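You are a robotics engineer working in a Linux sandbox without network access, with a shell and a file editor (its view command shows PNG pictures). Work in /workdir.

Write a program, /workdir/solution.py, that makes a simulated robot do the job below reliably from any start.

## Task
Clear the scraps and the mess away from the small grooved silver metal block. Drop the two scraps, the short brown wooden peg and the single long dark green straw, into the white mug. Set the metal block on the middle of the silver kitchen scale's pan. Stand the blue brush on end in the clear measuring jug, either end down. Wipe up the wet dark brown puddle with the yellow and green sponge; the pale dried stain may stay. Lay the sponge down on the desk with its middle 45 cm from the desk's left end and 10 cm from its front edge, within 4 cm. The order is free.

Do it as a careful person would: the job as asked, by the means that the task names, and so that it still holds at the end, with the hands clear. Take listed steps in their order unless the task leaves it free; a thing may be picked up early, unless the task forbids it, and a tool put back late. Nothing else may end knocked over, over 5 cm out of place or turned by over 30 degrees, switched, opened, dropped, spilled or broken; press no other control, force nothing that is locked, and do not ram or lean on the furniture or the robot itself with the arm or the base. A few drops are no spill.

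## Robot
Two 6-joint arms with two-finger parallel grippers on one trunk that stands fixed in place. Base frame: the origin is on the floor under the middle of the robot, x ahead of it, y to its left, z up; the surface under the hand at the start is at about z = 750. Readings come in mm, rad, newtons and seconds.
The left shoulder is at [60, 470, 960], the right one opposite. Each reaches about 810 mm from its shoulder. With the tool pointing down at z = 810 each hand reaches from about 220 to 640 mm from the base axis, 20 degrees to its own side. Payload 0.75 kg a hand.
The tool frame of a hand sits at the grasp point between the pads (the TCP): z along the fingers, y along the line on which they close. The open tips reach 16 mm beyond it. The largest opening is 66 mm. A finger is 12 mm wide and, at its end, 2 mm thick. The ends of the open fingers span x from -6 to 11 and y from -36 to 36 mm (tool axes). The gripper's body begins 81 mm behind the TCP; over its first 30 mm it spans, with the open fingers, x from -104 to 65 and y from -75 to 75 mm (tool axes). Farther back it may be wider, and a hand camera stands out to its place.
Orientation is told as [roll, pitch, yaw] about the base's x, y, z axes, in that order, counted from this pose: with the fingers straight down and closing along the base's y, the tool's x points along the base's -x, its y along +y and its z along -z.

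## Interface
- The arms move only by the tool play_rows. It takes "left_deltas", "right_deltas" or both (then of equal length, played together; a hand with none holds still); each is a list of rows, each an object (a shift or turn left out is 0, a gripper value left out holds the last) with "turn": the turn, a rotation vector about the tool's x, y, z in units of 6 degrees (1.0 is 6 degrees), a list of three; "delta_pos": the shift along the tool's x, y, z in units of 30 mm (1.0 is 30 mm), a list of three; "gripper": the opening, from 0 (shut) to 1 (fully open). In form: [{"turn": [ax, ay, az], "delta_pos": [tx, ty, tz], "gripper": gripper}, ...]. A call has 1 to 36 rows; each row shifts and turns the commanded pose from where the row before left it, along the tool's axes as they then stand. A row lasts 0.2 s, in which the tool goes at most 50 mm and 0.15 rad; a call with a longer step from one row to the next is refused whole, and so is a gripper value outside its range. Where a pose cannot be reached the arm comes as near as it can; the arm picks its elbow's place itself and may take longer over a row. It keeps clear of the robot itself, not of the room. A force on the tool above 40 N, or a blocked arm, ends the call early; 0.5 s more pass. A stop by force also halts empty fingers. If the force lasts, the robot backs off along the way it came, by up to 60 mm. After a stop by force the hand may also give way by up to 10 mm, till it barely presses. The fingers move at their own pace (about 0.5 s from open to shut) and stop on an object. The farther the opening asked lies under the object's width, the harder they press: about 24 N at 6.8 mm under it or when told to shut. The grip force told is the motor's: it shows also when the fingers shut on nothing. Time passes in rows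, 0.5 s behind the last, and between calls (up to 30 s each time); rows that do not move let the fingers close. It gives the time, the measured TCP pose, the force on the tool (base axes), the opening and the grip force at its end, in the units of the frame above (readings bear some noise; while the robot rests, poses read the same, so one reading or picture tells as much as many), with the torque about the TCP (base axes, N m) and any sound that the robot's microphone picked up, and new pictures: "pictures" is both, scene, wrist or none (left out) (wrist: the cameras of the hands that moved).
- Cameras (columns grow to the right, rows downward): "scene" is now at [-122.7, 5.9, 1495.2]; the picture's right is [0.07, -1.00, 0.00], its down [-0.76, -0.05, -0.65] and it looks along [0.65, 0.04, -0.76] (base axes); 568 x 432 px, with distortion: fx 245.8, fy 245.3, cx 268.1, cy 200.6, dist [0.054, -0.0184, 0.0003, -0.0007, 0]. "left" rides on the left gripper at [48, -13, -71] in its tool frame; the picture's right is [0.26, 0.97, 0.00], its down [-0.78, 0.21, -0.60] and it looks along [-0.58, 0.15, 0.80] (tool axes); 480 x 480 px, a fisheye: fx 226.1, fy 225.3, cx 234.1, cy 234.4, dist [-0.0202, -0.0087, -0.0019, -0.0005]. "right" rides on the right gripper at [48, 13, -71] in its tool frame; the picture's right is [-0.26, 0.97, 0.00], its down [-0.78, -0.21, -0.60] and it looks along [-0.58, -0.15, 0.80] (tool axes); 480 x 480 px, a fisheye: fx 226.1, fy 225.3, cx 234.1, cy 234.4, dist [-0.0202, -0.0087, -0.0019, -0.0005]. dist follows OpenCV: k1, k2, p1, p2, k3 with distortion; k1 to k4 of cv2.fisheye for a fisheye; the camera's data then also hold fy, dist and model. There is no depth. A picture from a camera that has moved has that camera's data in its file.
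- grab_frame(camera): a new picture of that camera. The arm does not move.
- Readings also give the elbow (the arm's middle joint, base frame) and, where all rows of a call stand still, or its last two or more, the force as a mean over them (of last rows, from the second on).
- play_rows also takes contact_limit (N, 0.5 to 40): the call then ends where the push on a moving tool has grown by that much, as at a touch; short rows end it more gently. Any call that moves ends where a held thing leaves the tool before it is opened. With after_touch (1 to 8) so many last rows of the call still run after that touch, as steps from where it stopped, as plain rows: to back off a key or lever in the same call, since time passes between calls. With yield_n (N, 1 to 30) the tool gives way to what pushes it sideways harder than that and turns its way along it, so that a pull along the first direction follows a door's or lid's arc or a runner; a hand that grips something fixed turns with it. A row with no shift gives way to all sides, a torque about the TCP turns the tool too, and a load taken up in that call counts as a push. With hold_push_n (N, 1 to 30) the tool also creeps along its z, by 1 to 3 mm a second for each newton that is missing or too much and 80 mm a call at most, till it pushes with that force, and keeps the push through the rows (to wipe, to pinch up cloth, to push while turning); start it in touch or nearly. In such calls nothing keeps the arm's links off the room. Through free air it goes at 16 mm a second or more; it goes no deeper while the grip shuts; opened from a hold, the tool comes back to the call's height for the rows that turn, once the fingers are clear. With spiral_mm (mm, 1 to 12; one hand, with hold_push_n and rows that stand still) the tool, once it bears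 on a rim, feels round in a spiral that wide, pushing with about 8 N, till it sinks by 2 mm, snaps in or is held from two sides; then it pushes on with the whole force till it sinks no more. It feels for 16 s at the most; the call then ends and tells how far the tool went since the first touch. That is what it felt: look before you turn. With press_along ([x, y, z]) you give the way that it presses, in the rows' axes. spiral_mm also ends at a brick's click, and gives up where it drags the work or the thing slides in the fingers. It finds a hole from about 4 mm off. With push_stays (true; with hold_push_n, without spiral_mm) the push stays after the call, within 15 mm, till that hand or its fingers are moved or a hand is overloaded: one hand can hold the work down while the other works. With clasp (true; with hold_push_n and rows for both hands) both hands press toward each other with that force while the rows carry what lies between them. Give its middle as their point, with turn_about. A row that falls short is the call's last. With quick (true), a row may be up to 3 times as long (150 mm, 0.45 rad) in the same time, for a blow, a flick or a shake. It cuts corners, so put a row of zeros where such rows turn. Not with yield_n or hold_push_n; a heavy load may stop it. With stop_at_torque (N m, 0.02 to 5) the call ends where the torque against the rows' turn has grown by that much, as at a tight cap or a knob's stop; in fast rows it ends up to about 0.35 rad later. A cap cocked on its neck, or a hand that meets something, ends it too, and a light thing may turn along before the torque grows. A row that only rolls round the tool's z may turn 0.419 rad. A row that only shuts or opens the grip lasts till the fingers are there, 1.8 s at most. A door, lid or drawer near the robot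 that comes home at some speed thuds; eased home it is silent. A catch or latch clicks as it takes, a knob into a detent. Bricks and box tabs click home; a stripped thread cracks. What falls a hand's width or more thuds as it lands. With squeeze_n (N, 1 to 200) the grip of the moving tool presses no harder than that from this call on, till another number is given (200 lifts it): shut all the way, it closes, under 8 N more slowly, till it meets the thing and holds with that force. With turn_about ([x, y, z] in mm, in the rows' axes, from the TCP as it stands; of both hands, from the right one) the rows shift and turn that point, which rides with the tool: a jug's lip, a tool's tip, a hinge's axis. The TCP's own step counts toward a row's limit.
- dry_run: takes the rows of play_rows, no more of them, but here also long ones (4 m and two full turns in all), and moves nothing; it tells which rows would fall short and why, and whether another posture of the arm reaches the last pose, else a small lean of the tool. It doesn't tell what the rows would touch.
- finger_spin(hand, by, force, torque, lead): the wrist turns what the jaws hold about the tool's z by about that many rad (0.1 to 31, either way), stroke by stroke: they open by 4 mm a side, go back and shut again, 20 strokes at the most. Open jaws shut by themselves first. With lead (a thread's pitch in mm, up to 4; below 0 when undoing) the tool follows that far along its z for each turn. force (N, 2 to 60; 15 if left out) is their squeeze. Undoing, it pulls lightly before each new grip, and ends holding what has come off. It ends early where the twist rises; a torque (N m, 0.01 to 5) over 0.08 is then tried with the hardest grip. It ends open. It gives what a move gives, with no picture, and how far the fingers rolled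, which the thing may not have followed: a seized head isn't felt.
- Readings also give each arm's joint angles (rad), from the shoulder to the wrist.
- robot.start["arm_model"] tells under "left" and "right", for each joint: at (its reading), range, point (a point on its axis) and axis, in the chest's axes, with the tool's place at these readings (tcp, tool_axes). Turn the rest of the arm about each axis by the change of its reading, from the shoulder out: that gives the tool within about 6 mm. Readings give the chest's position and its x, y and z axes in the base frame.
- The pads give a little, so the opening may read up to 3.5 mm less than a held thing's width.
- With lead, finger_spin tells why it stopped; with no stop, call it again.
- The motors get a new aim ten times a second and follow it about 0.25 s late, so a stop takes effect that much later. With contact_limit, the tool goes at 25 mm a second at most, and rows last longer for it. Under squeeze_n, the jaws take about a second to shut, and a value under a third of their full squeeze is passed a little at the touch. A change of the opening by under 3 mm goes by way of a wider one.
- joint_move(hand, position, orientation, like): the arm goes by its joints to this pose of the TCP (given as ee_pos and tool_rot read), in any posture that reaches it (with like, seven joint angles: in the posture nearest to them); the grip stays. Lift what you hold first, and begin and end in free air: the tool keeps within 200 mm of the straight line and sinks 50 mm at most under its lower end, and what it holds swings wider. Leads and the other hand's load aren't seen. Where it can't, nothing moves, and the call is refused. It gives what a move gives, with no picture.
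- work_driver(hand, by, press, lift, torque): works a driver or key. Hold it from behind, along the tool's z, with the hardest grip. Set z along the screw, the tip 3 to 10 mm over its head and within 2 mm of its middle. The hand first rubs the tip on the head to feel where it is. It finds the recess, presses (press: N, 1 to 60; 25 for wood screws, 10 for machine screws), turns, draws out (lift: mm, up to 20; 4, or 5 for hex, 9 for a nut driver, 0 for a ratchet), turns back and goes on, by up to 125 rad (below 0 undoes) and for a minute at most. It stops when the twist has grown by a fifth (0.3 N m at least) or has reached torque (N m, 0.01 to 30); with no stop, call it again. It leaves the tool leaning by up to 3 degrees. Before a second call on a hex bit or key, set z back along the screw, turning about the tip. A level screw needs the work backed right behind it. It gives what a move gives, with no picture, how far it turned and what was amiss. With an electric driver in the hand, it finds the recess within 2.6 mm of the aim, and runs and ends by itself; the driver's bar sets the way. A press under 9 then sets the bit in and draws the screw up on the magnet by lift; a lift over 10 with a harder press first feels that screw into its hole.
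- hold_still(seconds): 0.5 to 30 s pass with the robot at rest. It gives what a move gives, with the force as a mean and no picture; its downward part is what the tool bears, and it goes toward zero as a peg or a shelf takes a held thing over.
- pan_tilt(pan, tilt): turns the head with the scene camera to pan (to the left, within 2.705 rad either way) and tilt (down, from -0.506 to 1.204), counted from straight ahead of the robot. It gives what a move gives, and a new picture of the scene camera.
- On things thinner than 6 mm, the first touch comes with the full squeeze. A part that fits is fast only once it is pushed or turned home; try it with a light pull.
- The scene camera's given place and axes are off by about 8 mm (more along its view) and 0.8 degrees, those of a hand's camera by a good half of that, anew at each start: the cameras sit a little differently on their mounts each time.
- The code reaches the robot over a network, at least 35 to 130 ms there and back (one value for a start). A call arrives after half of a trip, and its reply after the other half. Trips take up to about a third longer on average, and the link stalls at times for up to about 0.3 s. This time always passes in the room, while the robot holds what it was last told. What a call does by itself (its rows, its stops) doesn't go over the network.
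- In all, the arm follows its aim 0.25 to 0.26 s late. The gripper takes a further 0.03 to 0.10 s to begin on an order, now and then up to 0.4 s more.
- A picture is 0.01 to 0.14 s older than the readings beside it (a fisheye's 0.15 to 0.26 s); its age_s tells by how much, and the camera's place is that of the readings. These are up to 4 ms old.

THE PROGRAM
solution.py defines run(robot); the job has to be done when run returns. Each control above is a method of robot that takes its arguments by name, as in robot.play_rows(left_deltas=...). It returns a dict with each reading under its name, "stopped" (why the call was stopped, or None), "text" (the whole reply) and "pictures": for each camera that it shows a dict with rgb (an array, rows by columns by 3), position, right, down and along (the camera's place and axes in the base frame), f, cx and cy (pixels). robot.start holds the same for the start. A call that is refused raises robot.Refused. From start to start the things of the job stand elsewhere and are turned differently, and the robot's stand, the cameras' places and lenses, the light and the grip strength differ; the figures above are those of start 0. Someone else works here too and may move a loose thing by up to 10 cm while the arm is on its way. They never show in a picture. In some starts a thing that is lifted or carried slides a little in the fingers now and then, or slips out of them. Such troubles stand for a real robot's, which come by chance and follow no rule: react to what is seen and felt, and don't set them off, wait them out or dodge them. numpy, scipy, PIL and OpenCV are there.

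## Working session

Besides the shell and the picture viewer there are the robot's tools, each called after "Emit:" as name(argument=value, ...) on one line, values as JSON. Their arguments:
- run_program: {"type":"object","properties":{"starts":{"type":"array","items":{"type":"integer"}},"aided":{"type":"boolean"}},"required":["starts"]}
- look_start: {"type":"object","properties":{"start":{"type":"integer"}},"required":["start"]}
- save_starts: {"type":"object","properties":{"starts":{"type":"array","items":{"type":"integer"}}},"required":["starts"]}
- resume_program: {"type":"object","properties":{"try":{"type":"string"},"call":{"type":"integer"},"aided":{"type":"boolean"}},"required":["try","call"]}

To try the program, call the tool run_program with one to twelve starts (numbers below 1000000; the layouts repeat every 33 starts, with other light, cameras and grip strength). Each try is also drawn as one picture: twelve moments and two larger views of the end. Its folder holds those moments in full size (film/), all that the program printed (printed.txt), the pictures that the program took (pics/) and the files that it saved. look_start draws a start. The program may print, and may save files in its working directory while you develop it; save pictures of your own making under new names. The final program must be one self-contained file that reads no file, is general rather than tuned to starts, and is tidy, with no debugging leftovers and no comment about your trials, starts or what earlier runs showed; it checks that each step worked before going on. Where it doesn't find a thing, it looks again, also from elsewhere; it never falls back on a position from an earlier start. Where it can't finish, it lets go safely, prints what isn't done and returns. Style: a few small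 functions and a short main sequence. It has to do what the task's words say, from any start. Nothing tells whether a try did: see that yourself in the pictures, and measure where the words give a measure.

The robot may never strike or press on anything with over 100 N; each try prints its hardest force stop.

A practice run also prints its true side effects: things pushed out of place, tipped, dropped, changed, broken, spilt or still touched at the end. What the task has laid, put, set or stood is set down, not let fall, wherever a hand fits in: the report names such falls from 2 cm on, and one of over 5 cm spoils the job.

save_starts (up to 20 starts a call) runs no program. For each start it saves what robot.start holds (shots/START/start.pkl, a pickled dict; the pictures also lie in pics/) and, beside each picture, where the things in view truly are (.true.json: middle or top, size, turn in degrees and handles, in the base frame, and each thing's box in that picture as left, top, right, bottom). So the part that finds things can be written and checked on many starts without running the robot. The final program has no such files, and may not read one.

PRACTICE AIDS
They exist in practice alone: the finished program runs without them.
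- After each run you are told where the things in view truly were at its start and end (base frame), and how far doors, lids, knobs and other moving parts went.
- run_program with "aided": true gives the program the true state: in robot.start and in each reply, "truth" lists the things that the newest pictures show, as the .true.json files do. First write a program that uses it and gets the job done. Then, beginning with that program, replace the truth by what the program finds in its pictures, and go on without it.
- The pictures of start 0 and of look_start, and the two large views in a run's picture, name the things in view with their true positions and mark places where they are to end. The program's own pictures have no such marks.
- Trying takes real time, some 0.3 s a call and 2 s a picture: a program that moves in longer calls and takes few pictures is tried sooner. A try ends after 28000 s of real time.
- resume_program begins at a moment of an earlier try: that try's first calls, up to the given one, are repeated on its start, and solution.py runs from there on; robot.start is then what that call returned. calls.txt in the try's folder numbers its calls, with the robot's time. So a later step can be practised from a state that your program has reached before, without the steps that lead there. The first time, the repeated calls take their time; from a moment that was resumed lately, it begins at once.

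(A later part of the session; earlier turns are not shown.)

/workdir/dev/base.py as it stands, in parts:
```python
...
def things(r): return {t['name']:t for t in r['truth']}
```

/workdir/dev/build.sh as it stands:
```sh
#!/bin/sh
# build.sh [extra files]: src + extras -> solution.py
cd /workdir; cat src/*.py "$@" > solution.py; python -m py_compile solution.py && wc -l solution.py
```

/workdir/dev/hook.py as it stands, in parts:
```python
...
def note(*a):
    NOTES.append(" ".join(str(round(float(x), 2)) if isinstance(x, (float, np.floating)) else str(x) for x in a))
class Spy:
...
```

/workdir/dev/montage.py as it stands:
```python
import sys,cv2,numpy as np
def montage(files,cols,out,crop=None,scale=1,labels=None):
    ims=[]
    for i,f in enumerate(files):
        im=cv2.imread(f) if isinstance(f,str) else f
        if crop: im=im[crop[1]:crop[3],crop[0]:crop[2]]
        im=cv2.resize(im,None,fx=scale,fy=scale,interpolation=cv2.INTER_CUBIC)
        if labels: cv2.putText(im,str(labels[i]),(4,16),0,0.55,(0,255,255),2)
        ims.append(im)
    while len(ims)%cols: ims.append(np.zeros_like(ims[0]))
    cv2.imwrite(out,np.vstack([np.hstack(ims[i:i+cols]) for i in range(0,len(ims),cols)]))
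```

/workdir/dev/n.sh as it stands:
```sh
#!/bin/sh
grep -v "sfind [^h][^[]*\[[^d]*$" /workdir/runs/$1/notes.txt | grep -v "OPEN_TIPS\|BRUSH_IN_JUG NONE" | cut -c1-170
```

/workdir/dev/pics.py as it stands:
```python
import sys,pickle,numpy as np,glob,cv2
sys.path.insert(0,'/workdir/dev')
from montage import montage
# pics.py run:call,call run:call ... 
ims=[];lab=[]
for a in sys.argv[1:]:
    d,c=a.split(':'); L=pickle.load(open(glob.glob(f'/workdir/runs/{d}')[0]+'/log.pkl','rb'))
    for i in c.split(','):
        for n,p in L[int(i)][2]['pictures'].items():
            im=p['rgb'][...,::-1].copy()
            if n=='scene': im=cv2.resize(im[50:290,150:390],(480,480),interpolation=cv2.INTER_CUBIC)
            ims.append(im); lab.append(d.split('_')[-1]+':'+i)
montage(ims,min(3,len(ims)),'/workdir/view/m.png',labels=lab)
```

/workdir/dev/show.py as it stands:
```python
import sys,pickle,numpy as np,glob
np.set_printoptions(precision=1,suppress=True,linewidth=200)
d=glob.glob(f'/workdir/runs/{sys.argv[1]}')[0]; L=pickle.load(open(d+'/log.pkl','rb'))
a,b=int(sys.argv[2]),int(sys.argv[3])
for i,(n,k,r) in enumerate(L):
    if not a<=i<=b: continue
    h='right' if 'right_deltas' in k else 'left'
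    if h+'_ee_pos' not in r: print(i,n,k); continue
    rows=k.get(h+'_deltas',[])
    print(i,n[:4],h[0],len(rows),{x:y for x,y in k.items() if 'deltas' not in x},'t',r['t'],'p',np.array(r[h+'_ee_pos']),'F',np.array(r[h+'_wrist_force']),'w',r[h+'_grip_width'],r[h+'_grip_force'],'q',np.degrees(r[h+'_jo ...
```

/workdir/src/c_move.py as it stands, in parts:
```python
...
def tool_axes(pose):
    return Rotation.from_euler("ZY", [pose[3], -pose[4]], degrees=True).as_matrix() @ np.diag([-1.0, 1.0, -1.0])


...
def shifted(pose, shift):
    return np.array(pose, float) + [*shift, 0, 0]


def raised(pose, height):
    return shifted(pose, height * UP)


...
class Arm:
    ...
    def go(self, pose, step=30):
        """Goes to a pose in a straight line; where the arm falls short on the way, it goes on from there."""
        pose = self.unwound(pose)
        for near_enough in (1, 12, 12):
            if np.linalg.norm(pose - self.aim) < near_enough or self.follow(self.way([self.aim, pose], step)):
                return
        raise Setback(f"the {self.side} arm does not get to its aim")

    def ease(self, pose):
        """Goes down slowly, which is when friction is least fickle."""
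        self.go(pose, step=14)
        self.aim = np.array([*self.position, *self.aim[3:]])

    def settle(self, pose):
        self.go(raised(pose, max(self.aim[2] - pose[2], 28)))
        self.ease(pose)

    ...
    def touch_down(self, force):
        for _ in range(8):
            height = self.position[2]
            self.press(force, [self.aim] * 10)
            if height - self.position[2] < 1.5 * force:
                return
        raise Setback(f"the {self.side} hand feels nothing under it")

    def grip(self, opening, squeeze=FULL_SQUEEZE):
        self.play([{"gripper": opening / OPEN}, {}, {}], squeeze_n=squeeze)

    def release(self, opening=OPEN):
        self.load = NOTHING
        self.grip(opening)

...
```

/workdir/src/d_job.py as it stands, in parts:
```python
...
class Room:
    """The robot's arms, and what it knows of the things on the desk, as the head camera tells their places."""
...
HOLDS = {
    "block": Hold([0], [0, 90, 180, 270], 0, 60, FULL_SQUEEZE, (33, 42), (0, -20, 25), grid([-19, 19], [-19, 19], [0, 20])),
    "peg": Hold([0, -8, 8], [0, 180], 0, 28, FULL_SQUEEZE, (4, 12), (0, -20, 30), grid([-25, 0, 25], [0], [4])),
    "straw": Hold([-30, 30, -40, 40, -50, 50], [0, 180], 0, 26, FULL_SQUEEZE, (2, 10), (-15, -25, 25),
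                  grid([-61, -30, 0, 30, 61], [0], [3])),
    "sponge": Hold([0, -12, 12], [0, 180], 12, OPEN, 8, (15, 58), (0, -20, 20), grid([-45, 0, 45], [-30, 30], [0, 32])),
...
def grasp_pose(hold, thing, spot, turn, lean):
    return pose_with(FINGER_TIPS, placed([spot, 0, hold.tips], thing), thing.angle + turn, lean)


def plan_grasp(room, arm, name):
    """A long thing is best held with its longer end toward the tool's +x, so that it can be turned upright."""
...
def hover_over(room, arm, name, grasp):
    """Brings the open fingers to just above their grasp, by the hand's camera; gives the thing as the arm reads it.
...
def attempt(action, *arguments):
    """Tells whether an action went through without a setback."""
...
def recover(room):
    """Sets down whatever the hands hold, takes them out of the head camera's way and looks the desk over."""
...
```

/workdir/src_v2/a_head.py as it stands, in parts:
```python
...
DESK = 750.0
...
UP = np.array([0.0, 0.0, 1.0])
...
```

View /workdir/view/m.png

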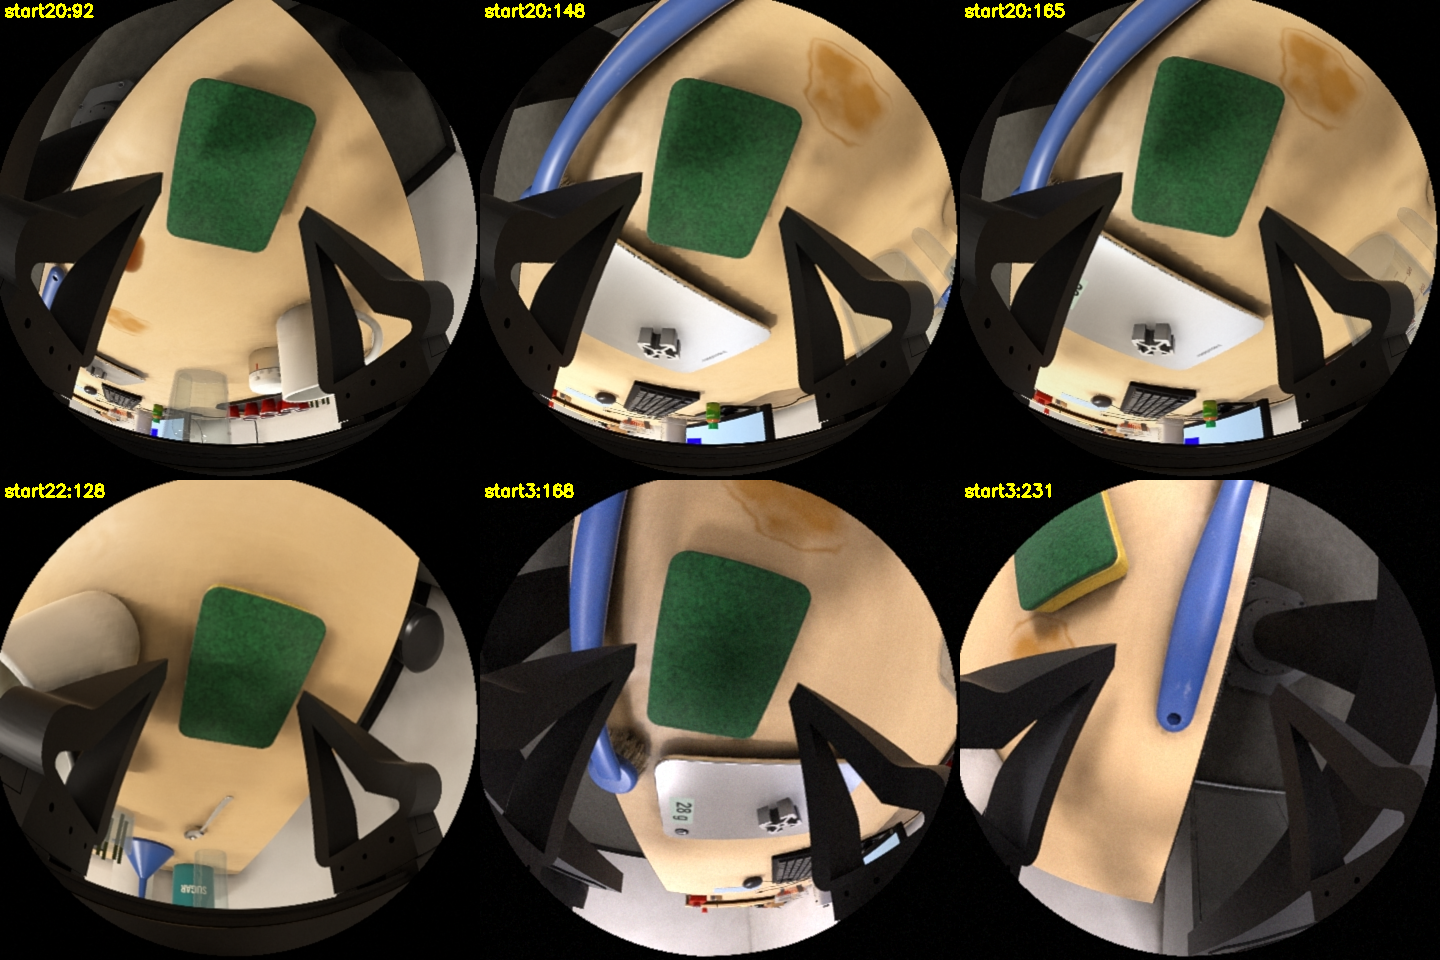

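```bash
cd /workdir; cat > dev/x1.py <<'E'

def rise(arm, height):
    top = arm.position[2] + height
    arm.go(raised(arm.aim, 12 + height), step=8)
    note("  rise", arm.position, top)
    for _ in range(8):
        if arm.position[2] > top - 1:
            break
        arm.go(raised(arm.aim, min(top - arm.position[2], 6) + 0.2), step=8)
        note("  rise", arm.position, top)
    arm.aim = np.array([*arm.position, *arm.aim[3:]])

def _run(robot):
    room = Room(robot); recover(room); arm = room.left; hold = HOLDS["sponge"]
    for off in (0, 5, -5, 8, -8, 11):
        try:
            grasp = plan_grasp(room, arm, "sponge").detail
            arm.release()
            thing = hover_over(room, arm, "sponge", grasp)
            pose = grasp_pose(hold, thing, *grasp)
            pose = shifted(pose, off * tool_axes(pose)[:, 1] - 12 * UP)
            arm.settle(raised(pose, 38))
            note("OFF", off, "at", arm.position, "err y", float((arm.position - grasp_pose(hold, thing, *grasp)[:3]) @ tool_axes(pose)[:, 1]), "pose z", pose[2])
            arm.ease(raised(pose, 18))
            arm.touch_down(4)
            robot.grab_frame(camera="left")
            rise(arm, 12)
            robot.grab_frame(camera="left")
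            for w in (52, 46, 40):
                arm.grip(w)
                note("  w", arm.opening, arm.squeeze, arm.position)
            robot.grab_frame(camera="left")
            note("PIC", Spy.n)
            arm.release()
            arm.go(raised(arm.aim, 80), step=10)
            room.things["sponge"] = thing._replace(at=thing.at * [1, 1, 0] + DESK * UP)
        except Setback as s:
            print(s); recover(room)
E
dev/build.sh dev/hook.py dev/x1.py
```

```text
1113 solution.py
```

Emit:
run_program(starts=[20], aided=true)

```text
start 20: the program ran to its end; ended at 289 s after 84 calls; force stops 0; side effects: sponge on the floor; sponge was dropped, not set down; sponge was laid on the spill, not wiped over it; sponge was let fall 99 cm into its place; picture: runs/018_start20/film.png
truly, at the start (base frame, mm): dowel middle [364.0, 25.0, 754.0], turned -90.0 degrees; mug middle [490.0, 361.0, 797.0], turned 92.0 degrees; long drinking straw middle [319.0, 218.0, 753.0], turned 20.0 degrees; aluminium offcut middle [351.0, 99.0, 760.0], turned 138.0 degrees; kitchen scale pan top [398.0, -110.0, 768.0], turned -90.0 degrees; dish brush middle [240.0, 60.0, 770.0], turned -90.0 degrees; measuring jug middle [527.0, 102.0, 822.0], turned 143.0 degrees; sponge middle [299.0, 404.0, 766.0]; desk front strip top [340.0, -450.0, 750.0], turned -90.0 degrees; kitchen scale tare button middle [294.0, -165.0, 769.0], slid to -0.0 (shut 0.0, open 2.0); kitchen scale middle [380.0, -110.0, 759.0], turned -90.0 degrees; dial middle [540.0, 250.0, 798.0], turned to 0.0 degrees (shut 0.0, open 355.0); kitchen timer middle [540.0, 250.0, 767.0], turned -90.0 degrees; short stirring straw middle [688.0, 262.0, 794.0], turned -90.0 degrees
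truly, at the end (base frame, mm): dowel middle [364.0, 25.0, 754.0], turned -90.0 degrees; mug middle [490.0, 361.0, 797.0], turned 92.0 degrees; long drinking straw middle [319.0, 218.0, 753.0], turned 20.0 degrees; aluminium offcut middle [351.0, 99.0, 760.0], turned 138.0 degrees; kitchen scale pan top [398.0, -110.0, 768.0], turned -90.0 degrees; dish brush middle [240.0, 60.0, 770.0], turned -90.0 degrees; measuring jug middle [527.0, 102.0, 822.0], turned 143.0 degrees; sponge middle [256.0, 616.0, 16.0]; desk front strip top [340.0, -450.0, 750.0], turned -90.0 degrees; control key middle [505.0, -368.0, 770.0], slid to -0.0 (shut 0.0, open 3.0); function key middle [514.0, -392.0, 770.0], slid to -0.0 (shut 0.0, open 3.0); alt key middle [522.0, -415.0, 770.0], slid to -0.0 (shut 0.0, open 3.0); shift key middle [525.0, -368.0, 771.0], slid to -0.0 (shut 0.0, open 3.0); letter z key middle [536.0, -397.0, 771.0], slid to -0.0 (shut 0.0, open 3.0); kitchen scale tare button middle [294.0, -165.0, 769.0], slid to -0.0 (shut 0.0, open 2.0); letter x key middle [542.0, -415.0, 771.0], slid to -0.0 (shut 0.0, open 3.0)
truly, parts that move: kitchen scale tare button slides from 0 (shut) to 2 (open) mm: -0 at the start, -0 to -0 on the way, -0 at the end; dial turns from 0 (shut) to 355 (open) degrees: 0 at the start, 0 to 0 on the way, 0 at the end; control key slides from 0 (shut) to 3 (open) mm: -0 at the start, -0 to -0 on the way, -0 at the end; function key slides from 0 (shut) to 3 (open) mm: -0 at the start, -0 to -0 on the way, -0 at the end; alt key slides from 0 (shut) to 3 (open) mm: -0 at the start, -0 to -0 on the way, -0 at the end; shift key slides from 0 (shut) to 3 (open) mm: -0 at the start, -0 to -0 on the way, -0 at the end; letter z key slides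 from 0 (shut) to 3 (open) mm: -0 at the start, -0 to -0 on the way, -0 at the end; letter x key slides from 0 (shut) to 3 (open) mm: -0 at the start, -0 to -0 on the way, -0 at the end
#21 the left arm was stopped in row 3 (left hand): the held thing left the tool; the commanded pose is now the measured one
#33 the left hand's camera does not show the thing where it was
#47 the sponge is nowhere to be seen
#59 the sponge is nowhere to be seen
#71 the sponge is nowhere to be seen
#83 the sponge is nowhere to be seen
```

```bash
cd /workdir; dev/n.sh 018_start20 | head -60 | cut -c1-150;  python dev/show.py 018_start20 10 36 | sed 's/np.float64//g; s/.press_along.: [^]]*\]//' | cut -c1-200
```

```text
   #3 wet 201 [253. 252.] [301. 300.]
#3 SURVEY t 6.9 ['block', 'brush', 'peg', 'sponge', 'straw'] wet 201
   plan left 49.16 [297.2 399.1 778.  -58.6   0. ] room 50.99 
   #7 wfind sponge  [301.8 399.7 751.7] -52.6 0.68 d [ 5.9 -1.5]
   #10 wfind sponge  [298.8 401.1 749.2] -52.6 0.65 d [-2.9  1.4]
OFF 0 at [300.3 400.4 804. ] err y 1.07 pose z 765.2
#16 touch left [301.6 399.1 765.7] load low 749.67
  rise [295.7 401.1 780.6] 777.7
  w 55.2 2.1 [295.6 400.5 782.6]
#21 STOP stopped in row 3 (left hand): the held thing left the tool; the commanded pose is now the measured one
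PRINT #21 the left arm was stopped in row 3 (left hand): the held thing left the tool; the commanded pose is now the measured one
   #24 wet 203 [253. 252.] [301. 300.]
#24 SURVEY t 44.5 ['block', 'brush', 'peg', 'straw'] wet 203
   #29 wfind sponge  [364.1 432.5 750. ] 57.6 0.26
   plan left 39.68 [364.3 432.8 778.2 237.6  10. ] room 25.1 
#30 SOUND heard: thud, thud
   #33 wfind sponge NONE [323.2 527.8 747.4] 136.0 0.08 d [-41.   95.3]
PRINT #33 the left hand's camera does not show the thing where it was
   #36 wet 204 [253. 252.] [301. 300.]
#36 SURVEY t 83.1 ['block', 'brush', 'peg', 'straw'] wet 204
   #41 wfind sponge NONE [294.1 -23.1 750. ] -83.4 0.0
   #44 wfind sponge NONE [ 321.  -181.2  750. ] 3.6 0.0
   #47 wfind sponge NONE [ 544.1 -304.1  750. ] 58.0 0.0
PRINT #47 the sponge is nowhere to be seen
   #48 wet 206 [253. 252.] [301. 300.]
#48 SURVEY t 132.3 ['block', 'brush', 'peg', 'straw'] wet 206
   #53 wfind sponge NONE [358.2  80.  750. ] -59.2 0.01
   #56 wfind sponge NONE [338.8 -93.  750. ] 20.0 0.0
   #59 wfind sponge NONE [507.5 105.2 750. ] -78.0 0.0
PRINT #59 the sponge is nowhere to be seen
   #60 wet 201 [253. 252.] [301. 300.]
#60 SURVEY t 181.5 ['block', 'brush', 'peg', 'straw'] wet 201
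   #65 wfind sponge NONE [ 229.8 -149.4  750. ] 77.0 0.0
   #68 wfind sponge NONE [ 331.6 -250.6  750. ] -15.4 0.0
   #71 wfind sponge NONE [ 326.6 -108.5  750. ] -87.6 0.0
PRINT #71 the sponge is nowhere to be seen
   #72 wet 206 [253. 252.] [301. 300.]
#72 SURVEY t 236.7 ['block', 'brush', 'peg', 'straw'] wet 206
   #77 wfind sponge NONE [ 304.1 -100.2  750. ] 27.2 0.0
   #80 wfind sponge NONE [ 191.5 -228.   750. ] 62.8 0.0
   #83 wfind sponge NONE [663.4 264.2 750. ] -66.2 0.0
PRINT #83 the sponge is nowhere to be seen
   #84 wet 209 [253. 252.] [301. 300.]
#84 SURVEY t 288.7 ['block', 'brush', 'peg', 'straw'] wet 209
cpu 82.04
10 grab_frame {'camera': 'left'}
11 play l 1 {} t 24.9 p [297.8 399.6 823.5] F [10.9 -3.9 -7.1] w 66.0 0.1 q [ 17.   1. 141.  -0.  38. -36.] 
12 play l 2 {} t 25.9 p [300.3 400.4 804. ] F [ 1.9 -1.   6.3] w 66.0 0.1 q [ 16.   4. 142.  -0.  32. -36.] 
13 play l 2 {} t 26.8 p [301.3 399.1 783.1] F [3.4 0.7 6.8] w 66.0 0.0 q [ 17.   9. 143.  -0.  27. -36.] 
14 play l 10 {'hold_push_n': 4, } t 29.4 p [301.3 399.2 771.7] F [ 2.  -0.1  7.3] w 66.0 0.1 q [ 17.  12. 143.  -0.  25. -36.] 
15 play l 10 {'hold_push_n': 4, } t 32.0 p [301.6 399.1 765.7] F [-1.3 -0.5  9.2] w 65.7 0.0 q [ 17.  13. 143.  -1.  23. -36.] 
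16 play l 10 {'hold_push_n': 4, } t 34.5 p [301.6 399.1 765.7] F [-0.7  0.1 12.5] w 65.7 0.2 q [ 17.  13. 143.  -1.  23. -36.] 
17 grab_frame {'camera': 'left'}
18 play l 3 {} t 35.8 p [295.7 401.1 780.6] F [  2.8  -0.3 -10.6] w 66.0 0.2 q [ 17.  10. 143.  -1.  28. -36.] 
19 grab_frame {'camera': 'left'}
20 play l 3 {'squeeze_n': 200} t 37.8 p [295.6 400.5 782.6] F [-1.4  0.4 -0.9] w 55.2 2.1 q [ 17.   9. 143.  -0.  29. -36.] 
21 play l 3 {'squeeze_n': 200} t 39.3 p [295.2 400.4 782.6] F [-0.9 -1.1 -0.3] w 46.8 4.4 q [ 16.   9. 143.   0.  29. -37.] stopped in row 3 (left hand): the held thing left the tool; the commanded p
22 play l 5 {} t 40.9 p [290.8 402.  863. ] F [ -0.4   0.3 -10. ] w 46.8 4.0 q [ 17.  -7. 139.  -1.  49. -36.] 
23 play l 10 {} t 43.4 p [ 246.1  598.8 1076.2] F [-6.  -4.7 -7.3] w 46.8 4.5 q [-35. -25. 111.   1.  94. -36.] 
24 pan_ l 0 {'pan': 0.3, 'tilt': 0.92} t 44.5 p [ 245.8  600.  1077.6] F [-5.4 -5.3 -8.2] w 46.8 4.7 q [-36. -25. 111.   1.  94. -36.] 
25 pan_ l 0 {'pan': 0.6, 'tilt': 0.8} t 51.5 p [ 246.1  600.3 1078.4] F [-3.3 -3.5 -4.5] w 46.8 3.9 q [-36. -25. 111.   1.  94. -36.] 
26 pan_ l 0 {'pan': 0.0, 'tilt': 1.05} t 54.1 p [ 246.2  600.4 1078.6] F [-2.6 -2.5 -2.1] w 46.8 4.2 q [-36. -25. 111.   1.  94. -36.] 
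27 play l 23 {} t 60.8 p [ 317.1  402.7 1020.2] F [-9.3  3.7 -3.4] w 46.8 4.1 q [ 15. -17. 116.   0.  81. 149.] 
28 grab_frame {'camera': 'left'}
29 play l 23 {} t 66.0 p [ 247.5  599.  1077.5] F [-6.  -5.7 -7.6] w 46.8 4.6 q [-35. -25. 111.   1.  94. -35.] 
30 play l 3 {'squeeze_n': 200} t 68.7 p [ 247.3  599.2 1078.3] F [-2.9 -0.7 -0.8] w 66.0 0.0 q [-35. -25. 111.   1.  94. -35.] 
31 play l 21 {} t 73.4 p [358.6 433.7 919.1] F [-10.5   1.2   0.2] w 66.0 0.0 q [   1.   -1.  120.    9.   66. -125.] 
32 play l 3 {} t 74.6 p [365.1 433.7 885. ] F [2.5 0.5 5.6] w 66.0 0.0 q [   1.    3.  122.   10.   59. -126.] 
33 grab_frame {'camera': 'left'}
34 play l 2 {} t 77.0 p [359.9 433.4 897. ] F [-0.7 -0.9 -9.6] w 66.0 0.1 q [   1.    2.  121.   10.   63. -126.] 
35 play l 21 {} t 81.8 p [ 248.9  597.6 1069.6] F [ 0.4 -0.1 -7.1] w 66.0 0.0 q [-35. -24. 112.   1.  93. -35.] 
36 pan_ l 0 {'pan': 0.3, 'tilt': 0.92} t 83.1 p [ 248.7  598.  1070.1] F [ 0.4  0.4 -6.1] w 66.0 0.0 q [-35. -24. 112.   1.  93. -35.] 
```

```bash
cd /workdir; cat > dev/x1.py <<'E'

def rise(arm, height):
    top = arm.position[2] + height
    arm.go(raised(arm.aim, 5 + height), step=8)
    note("  rise", arm.position, top)
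    for _ in range(8):
        if arm.position[2] > top - 2:
            break
        arm.go(raised(arm.aim, top - arm.position[2]), step=8)
        note("  rise", arm.position, top)
    arm.aim = np.array([*arm.position, *arm.aim[3:]])

def _run(robot):
    room = Room(robot); recover(room); arm = room.left; hold = HOLDS["sponge"]
    for off in (0, 5, -5, 8, -8, 11):
        try:
            grasp = plan_grasp(room, arm, "sponge").detail
            arm.release()
            thing = hover_over(room, arm, "sponge", grasp)
            pose = grasp_pose(hold, thing, *grasp)
            pose = shifted(pose, off * tool_axes(pose)[:, 1] - 12 * UP)
            arm.settle(raised(pose, 38))
            note("OFF", off, "at", arm.position, "err y", float((arm.position - grasp_pose(hold, thing, *grasp)[:3]) @ tool_axes(pose)[:, 1]), "pose z", pose[2])
            arm.ease(raised(pose, 18))
            arm.touch_down(4)
            robot.grab_frame(camera="left")
            note("PIC", Spy.n)
            rise(arm, 12)
            robot.grab_frame(camera="left")
            note("PIC", Spy.n)
            attempt(arm.grip, 40)
            note("  w", arm.opening, arm.squeeze, arm.position)
            robot.grab_frame(camera="left")
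            note("PIC", Spy.n)
            arm.release()
            arm.go(raised(arm.aim, 80), step=10)
            room.things["sponge"] = thing._replace(at=thing.at * [1, 1, 0] + DESK * UP)
        except Setback as s:
            print(s); return
E
dev/build.sh dev/hook.py dev/x1.py
```

```text
1114 solution.py
```

Emit:
run_program(starts=[20], aided=true)

```text
start 20: the program ran to its end; ended at 148 s after 117 calls; force stops 0; side effects: sponge was laid on the spill, not wiped over it; picture: runs/019_start20/film.png
truly, at the start (base frame, mm): dowel middle [364.0, 25.0, 754.0], turned -90.0 degrees; mug middle [490.0, 361.0, 797.0], turned 92.0 degrees; long drinking straw middle [319.0, 218.0, 753.0], turned 20.0 degrees; aluminium offcut middle [351.0, 99.0, 760.0], turned 138.0 degrees; kitchen scale pan top [398.0, -110.0, 768.0], turned -90.0 degrees; dish brush middle [240.0, 60.0, 770.0], turned -90.0 degrees; measuring jug middle [527.0, 102.0, 822.0], turned 143.0 degrees; sponge middle [299.0, 404.0, 766.0]; desk front strip top [340.0, -450.0, 750.0], turned -90.0 degrees; kitchen scale tare button middle [294.0, -165.0, 769.0], slid to -0.0 (shut 0.0, open 2.0); kitchen scale middle [380.0, -110.0, 759.0], turned -90.0 degrees; dial middle [540.0, 250.0, 798.0], turned to 0.0 degrees (shut 0.0, open 355.0); kitchen timer middle [540.0, 250.0, 767.0], turned -90.0 degrees; short stirring straw middle [688.0, 262.0, 794.0], turned -90.0 degrees
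truly, at the end (base frame, mm): dowel middle [364.0, 25.0, 754.0], turned -90.0 degrees; mug middle [490.0, 361.0, 797.0], turned 92.0 degrees; long drinking straw middle [319.0, 218.0, 753.0], turned 20.0 degrees; aluminium offcut middle [351.0, 99.0, 760.0], turned 138.0 degrees; kitchen scale pan top [398.0, -110.0, 768.0], turned -90.0 degrees; dish brush middle [240.0, 60.0, 770.0], turned -90.0 degrees; measuring jug middle [527.0, 102.0, 822.0], turned 143.0 degrees; sponge middle [283.0, 426.0, 766.0]; desk front strip top [340.0, -450.0, 750.0], turned -90.0 degrees; dial middle [540.0, 250.0, 798.0], turned to 0.0 degrees (shut 0.0, open 355.0); kitchen timer middle [540.0, 250.0, 767.0], turned -90.0 degrees; control key middle [505.0, -368.0, 770.0], slid to -0.0 (shut 0.0, open 3.0); function key middle [514.0, -392.0, 770.0], slid to -0.0 (shut 0.0, open 3.0); alt key middle [522.0, -415.0, 770.0], slid to -0.0 (shut 0.0, open 3.0); shift key middle [525.0, -368.0, 771.0], slid to -0.0 (shut 0.0, open 3.0); kitchen scale tare button middle [294.0, -165.0, 769.0], slid to -0.0 (shut 0.0, open 2.0)
truly, parts that move: kitchen scale tare button slides from 0 (shut) to 2 (open) mm: -0 at the start, -0 to -0 on the way, -0 at the end; dial turns from 0 (shut) to 355 (open) degrees: 0 at the start, 0 to 0 on the way, 0 at the end; control key slides from 0 (shut) to 3 (open) mm: -0 at the start, -0 to -0 on the way, -0 at the end; function key slides from 0 (shut) to 3 (open) mm: -0 at the start, -0 to -0 on the way, -0 at the end; alt key slides from 0 (shut) to 3 (open) mm: -0 at the start, -0 to -0 on the way, -0 at the end; shift key slides from 0 (shut) to 3 (open) mm: -0 at the start, -0 to -0 on the way, -0 at the end; letter z key slides from 0 (shut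) to 3 (open) mm: -0 at the start, -0 to -0 on the way, -0 at the end; letter x key slides from 0 (shut) to 3 (open) mm: -0 at the start, -0 to -0 on the way, -0 at the end
#20 the left arm was stopped in row 2 (left hand): the held thing left the tool; the commanded pose is now the measured one
```

```bash
cd /workdir; dev/n.sh 019_start20 | head -100 | cut -c1-130
```

```text
   #3 wet 201 [253. 252.] [301. 300.]
#3 SURVEY t 6.9 ['block', 'brush', 'peg', 'sponge', 'straw'] wet 201
   plan left 49.16 [297.2 399.1 778.  -58.6   0. ] room 50.99 
   #7 wfind sponge  [301.8 399.9 751.6] -53.0 0.67 d [ 5.9 -1.3]
   #10 wfind sponge  [299.3 401.1 748.9] -52.8 0.67 d [-2.5  1.2]
OFF 0 at [300.8 399.9 803. ] err y 0.79 pose z 764.9
#15 touch left [302.  399.6 765.6] load low 749.58
PIC 16
  rise [296.8 401.3 774.5] 777.6
  rise [296.8 401.2 777.8] 777.6
PIC 19
#20 STOP stopped in row 2 (left hand): the held thing left the tool; the commanded pose is now the measured one
PRINT #20 the left arm was stopped in row 2 (left hand): the held thing left the tool; the commanded pose is now the measured one
  w 45.0 4.7 [296.5 400.3 778.9]
PIC 21
   plan left 49.27 [300.2 399.4 778.  -52.8   0. ] room 39.72 
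   #27 wfind sponge  [305.5 411.1 750.9] -48.4 0.66 d [6.8 9.7]
   #30 wfind sponge  [304.7 413.7 748.9] -48.8 0.65 d [-0.9  2.6]
OFF 5 at [310.7 416.  802.3] err y 5.84 pose z 764.9
#34 touch left [309.4 415.3 781.1] load low 765.08
PIC 35
  rise [304.1 416.6 789.9] 793.1
  rise [303.3 416.7 792.7] 793.1
PIC 38
  w 38.8 2.6 [304.5 416.8 793.6]
PIC 40
   plan left 48.68 [306.1 412.4 778.  -48.8   0. ] room 29.39 
   #46 wfind sponge  [304.4 412.9 751.6] -49.2 0.65 d [-0.1 -1.4]
   #49 wfind sponge  [301.7 414.7 751.4] -49.0 0.66 d [-2.7  1.8]
OFF -5 at [299.8 409.8 806.2] err y -4.45 pose z 767.4
#53 touch left [300.6 409.5 783.4] load low 767.37
PIC 54
  rise [294.1 411.  792.5] 795.4
  rise [293.6 411.1 795. ] 795.4
PIC 57
  w 40.0 0.5 [294.3 409.9 796.9]
PIC 59
   plan left 49.28 [302.7 413.2 778.  -49.    0. ] room 33.04 
   #65 wfind sponge  [303.1 418.9 750.6] -48.4 0.66 d [2.1 3.8]
   #68 wfind sponge  [301.7 420.1 747.6] -48.2 0.65 d [-1.5  1.1]
OFF 8 at [307.9 424.5 802.7] err y 7.67 pose z 763.6
#72 touch left [308.3 424.4 782. ] load low 765.98
PIC 73
  rise [302.6 425.4 790.4] 794.0
  rise [301.7 425.8 793.7] 794.0
PIC 76
  w 38.1 1.4 [303.1 426.5 795.2]
PIC 78
   plan left 49.28 [303.  418.5 778.  -48.2   0. ] room 32.74 
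   #84 wfind sponge  [299.6 420.4 750.6] -48.2 0.66 d [-1.7  0.1]
   #87 wfind sponge  [297.3 422.3 749.1] -48.2 0.65 d [-2.3  1.9]
OFF -8 at [294.5 415.1 803.3] err y -6.79 pose z 765.1
#91 touch left [293.8 415.3 784.3] load low 768.26
PIC 92
  rise [287.2 416.8 793.3] 796.3
  rise [286.3 416.9 796.1] 796.3
PIC 95
  w 40.3 0.4 [287.2 416.3 796.9]
PIC 97
   plan left 49.27 [298.5 420.9 778.  -48.2   0. ] room 37.63 
   #103 wfind sponge  [290.1 420.3 750.7] -47.0 0.65 d [-6.7 -2.4]
   #106 wfind sponge  [286.9 422.8 748.3] -46.8 0.65 d [-3.2  2.4]
OFF 11 at [297.3 427.8 802. ] err y 11.21 pose z 764.3
#110 touch left [295.6 428.4 781.6] load low 765.57
PIC 111
  rise [289.9 429.3 791.9] 793.6
PIC 113
  w 40.3 2.1 [290.4 429.7 793.1]
PIC 115
cpu 21.25
```

```bash
cd /workdir; python dev/pics.py 019_start20:16,19,21,35,38,40;  python dev/show.py 019_start20 13 41 | sed 's/np.float64//g; s/.press_along.: [^]]*\]//' | cut -c1-170
```

```text
13 play l 2 {} t 26.0 p [301.7 399.6 783. ] F [ 3.3 -0.5  6.6] w 66.0 0.0 q [ 17.   9. 143.  -1.  27. -36.] 
14 play l 10 {'hold_push_n': 4, } t 28.6 p [301.6 399.9 771.4] F [ 2.1 -0.2  7.4] w 66.0 0.1 q [ 17.  12. 143.  -1.  25. -36.] 
15 play l 10 {'hold_push_n': 4, } t 31.1 p [302.  399.6 765.6] F [ 2.1 -0.2 12.6] w 65.7 0.0 q [ 17.  13. 143.  -1.  23. -35.] 
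16 grab_frame {'camera': 'left'}
17 play l 3 {} t 32.4 p [296.8 401.3 774.5] F [  3.4  -0.5 -11. ] w 66.0 0.1 q [ 17.  11. 143.  -1.  27. -36.] 
18 play l 1 {} t 33.1 p [296.8 401.2 777.8] F [  6.1  -1.8 -11.1] w 66.0 0.0 q [ 17.  10. 143.  -1.  27. -36.] 
19 grab_frame {'camera': 'left'}
20 play l 3 {'squeeze_n': 200} t 34.4 p [296.5 400.3 778.9] F [-2.3 -0.6  0.2] w 45.0 4.7 q [ 17.  10. 143.  -0.  28. -36.] stopped in row 2 (left hand): the held thing l
21 grab_frame {'camera': 'left'}
22 play l 3 {'squeeze_n': 200} t 35.9 p [296.5 400.  779. ] F [-1.6  0.2 -0.2] w 65.7 0.1 q [ 16.  10. 143.   0.  28. -36.] 
23 play l 8 {} t 38.0 p [291.3 402.4 852.5] F [  0.5   1.1 -10.7] w 65.7 0.0 q [ 16.  -5. 140.  -0.  46. -36.] 
24 play l 3 {'squeeze_n': 200} t 39.2 p [291.5 402.3 852.9] F [ 1.   0.5 -9.3] w 65.7 0.1 q [ 16.  -5. 140.  -0.  47. -36.] 
25 play l 2 {} t 40.2 p [297.7 400.1 910.7] F [ 1.8  0.7 -8.8] w 65.7 0.1 q [ 17. -12. 133.  -0.  60. -36.] 
26 play l 3 {} t 41.4 p [302.  398.4 885. ] F [1.3 0.1 5.4] w 65.7 0.1 q [ 17.  -9. 136.  -0.  52. -36.] 
27 grab_frame {'camera': 'left'}
28 play l 1 {} t 43.9 p [304.  409.7 881.7] F [-10.    2.2   0. ] w 65.7 0.1 q [ 14.  -8. 136.  -0.  52. -35.] 
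29 play l 6 {} t 45.6 p [307.9 409.3 814.8] F [ 1.1 -2.   5.4] w 65.7 0.0 q [ 14.   3. 141.   0.  36. -35.] 
30 grab_frame {'camera': 'left'}
31 play l 1 {} t 47.3 p [303.1 416.6 820.2] F [ -1.2  -1.  -10.4] w 65.7 0.1 q [ 12.   2. 140.   0.  39. -37.] 
32 play l 2 {} t 48.3 p [310.7 416.  802.3] F [ 2.  -1.   6.3] w 65.7 0.0 q [ 12.   6. 141.   0.  33. -37.] 
33 play l 2 {} t 49.3 p [310.  415.3 783.8] F [ 1.6 -0.4  9.8] w 66.0 0.7 q [ 12.  10. 141.   0.  28. -37.] 
34 play l 10 {'hold_push_n': 4, } t 51.9 p [309.4 415.3 781.1] F [ 1.2  0.2 10.4] w 66.0 0.9 q [ 12.  10. 142.   0.  28. -37.] 
35 grab_frame {'camera': 'left'}
36 play l 3 {} t 53.1 p [304.1 416.6 789.9] F [ 2.  -1.4 -8.8] w 65.7 0.1 q [ 12.   8. 142.   0.  31. -37.] 
37 play l 1 {} t 53.9 p [303.3 416.7 792.7] F [ 1.7 -0.3 -9.9] w 65.7 0.0 q [ 12.   8. 142.   0.  32. -37.] 
38 grab_frame {'camera': 'left'}
39 play l 3 {'squeeze_n': 200} t 55.9 p [304.5 416.8 793.6] F [ 2.9 -0.6 -5.8] w 38.8 2.6 q [ 12.   7. 142.   0.  32. -36.] 
40 grab_frame {'camera': 'left'}
41 play l 3 {'squeeze_n': 200} t 57.4 p [304.7 417.3 793.8] F [ 6.9 -0.9 -5. ] w 65.7 0.0 q [ 12.   7. 142.  -0.  32. -36.] 
```

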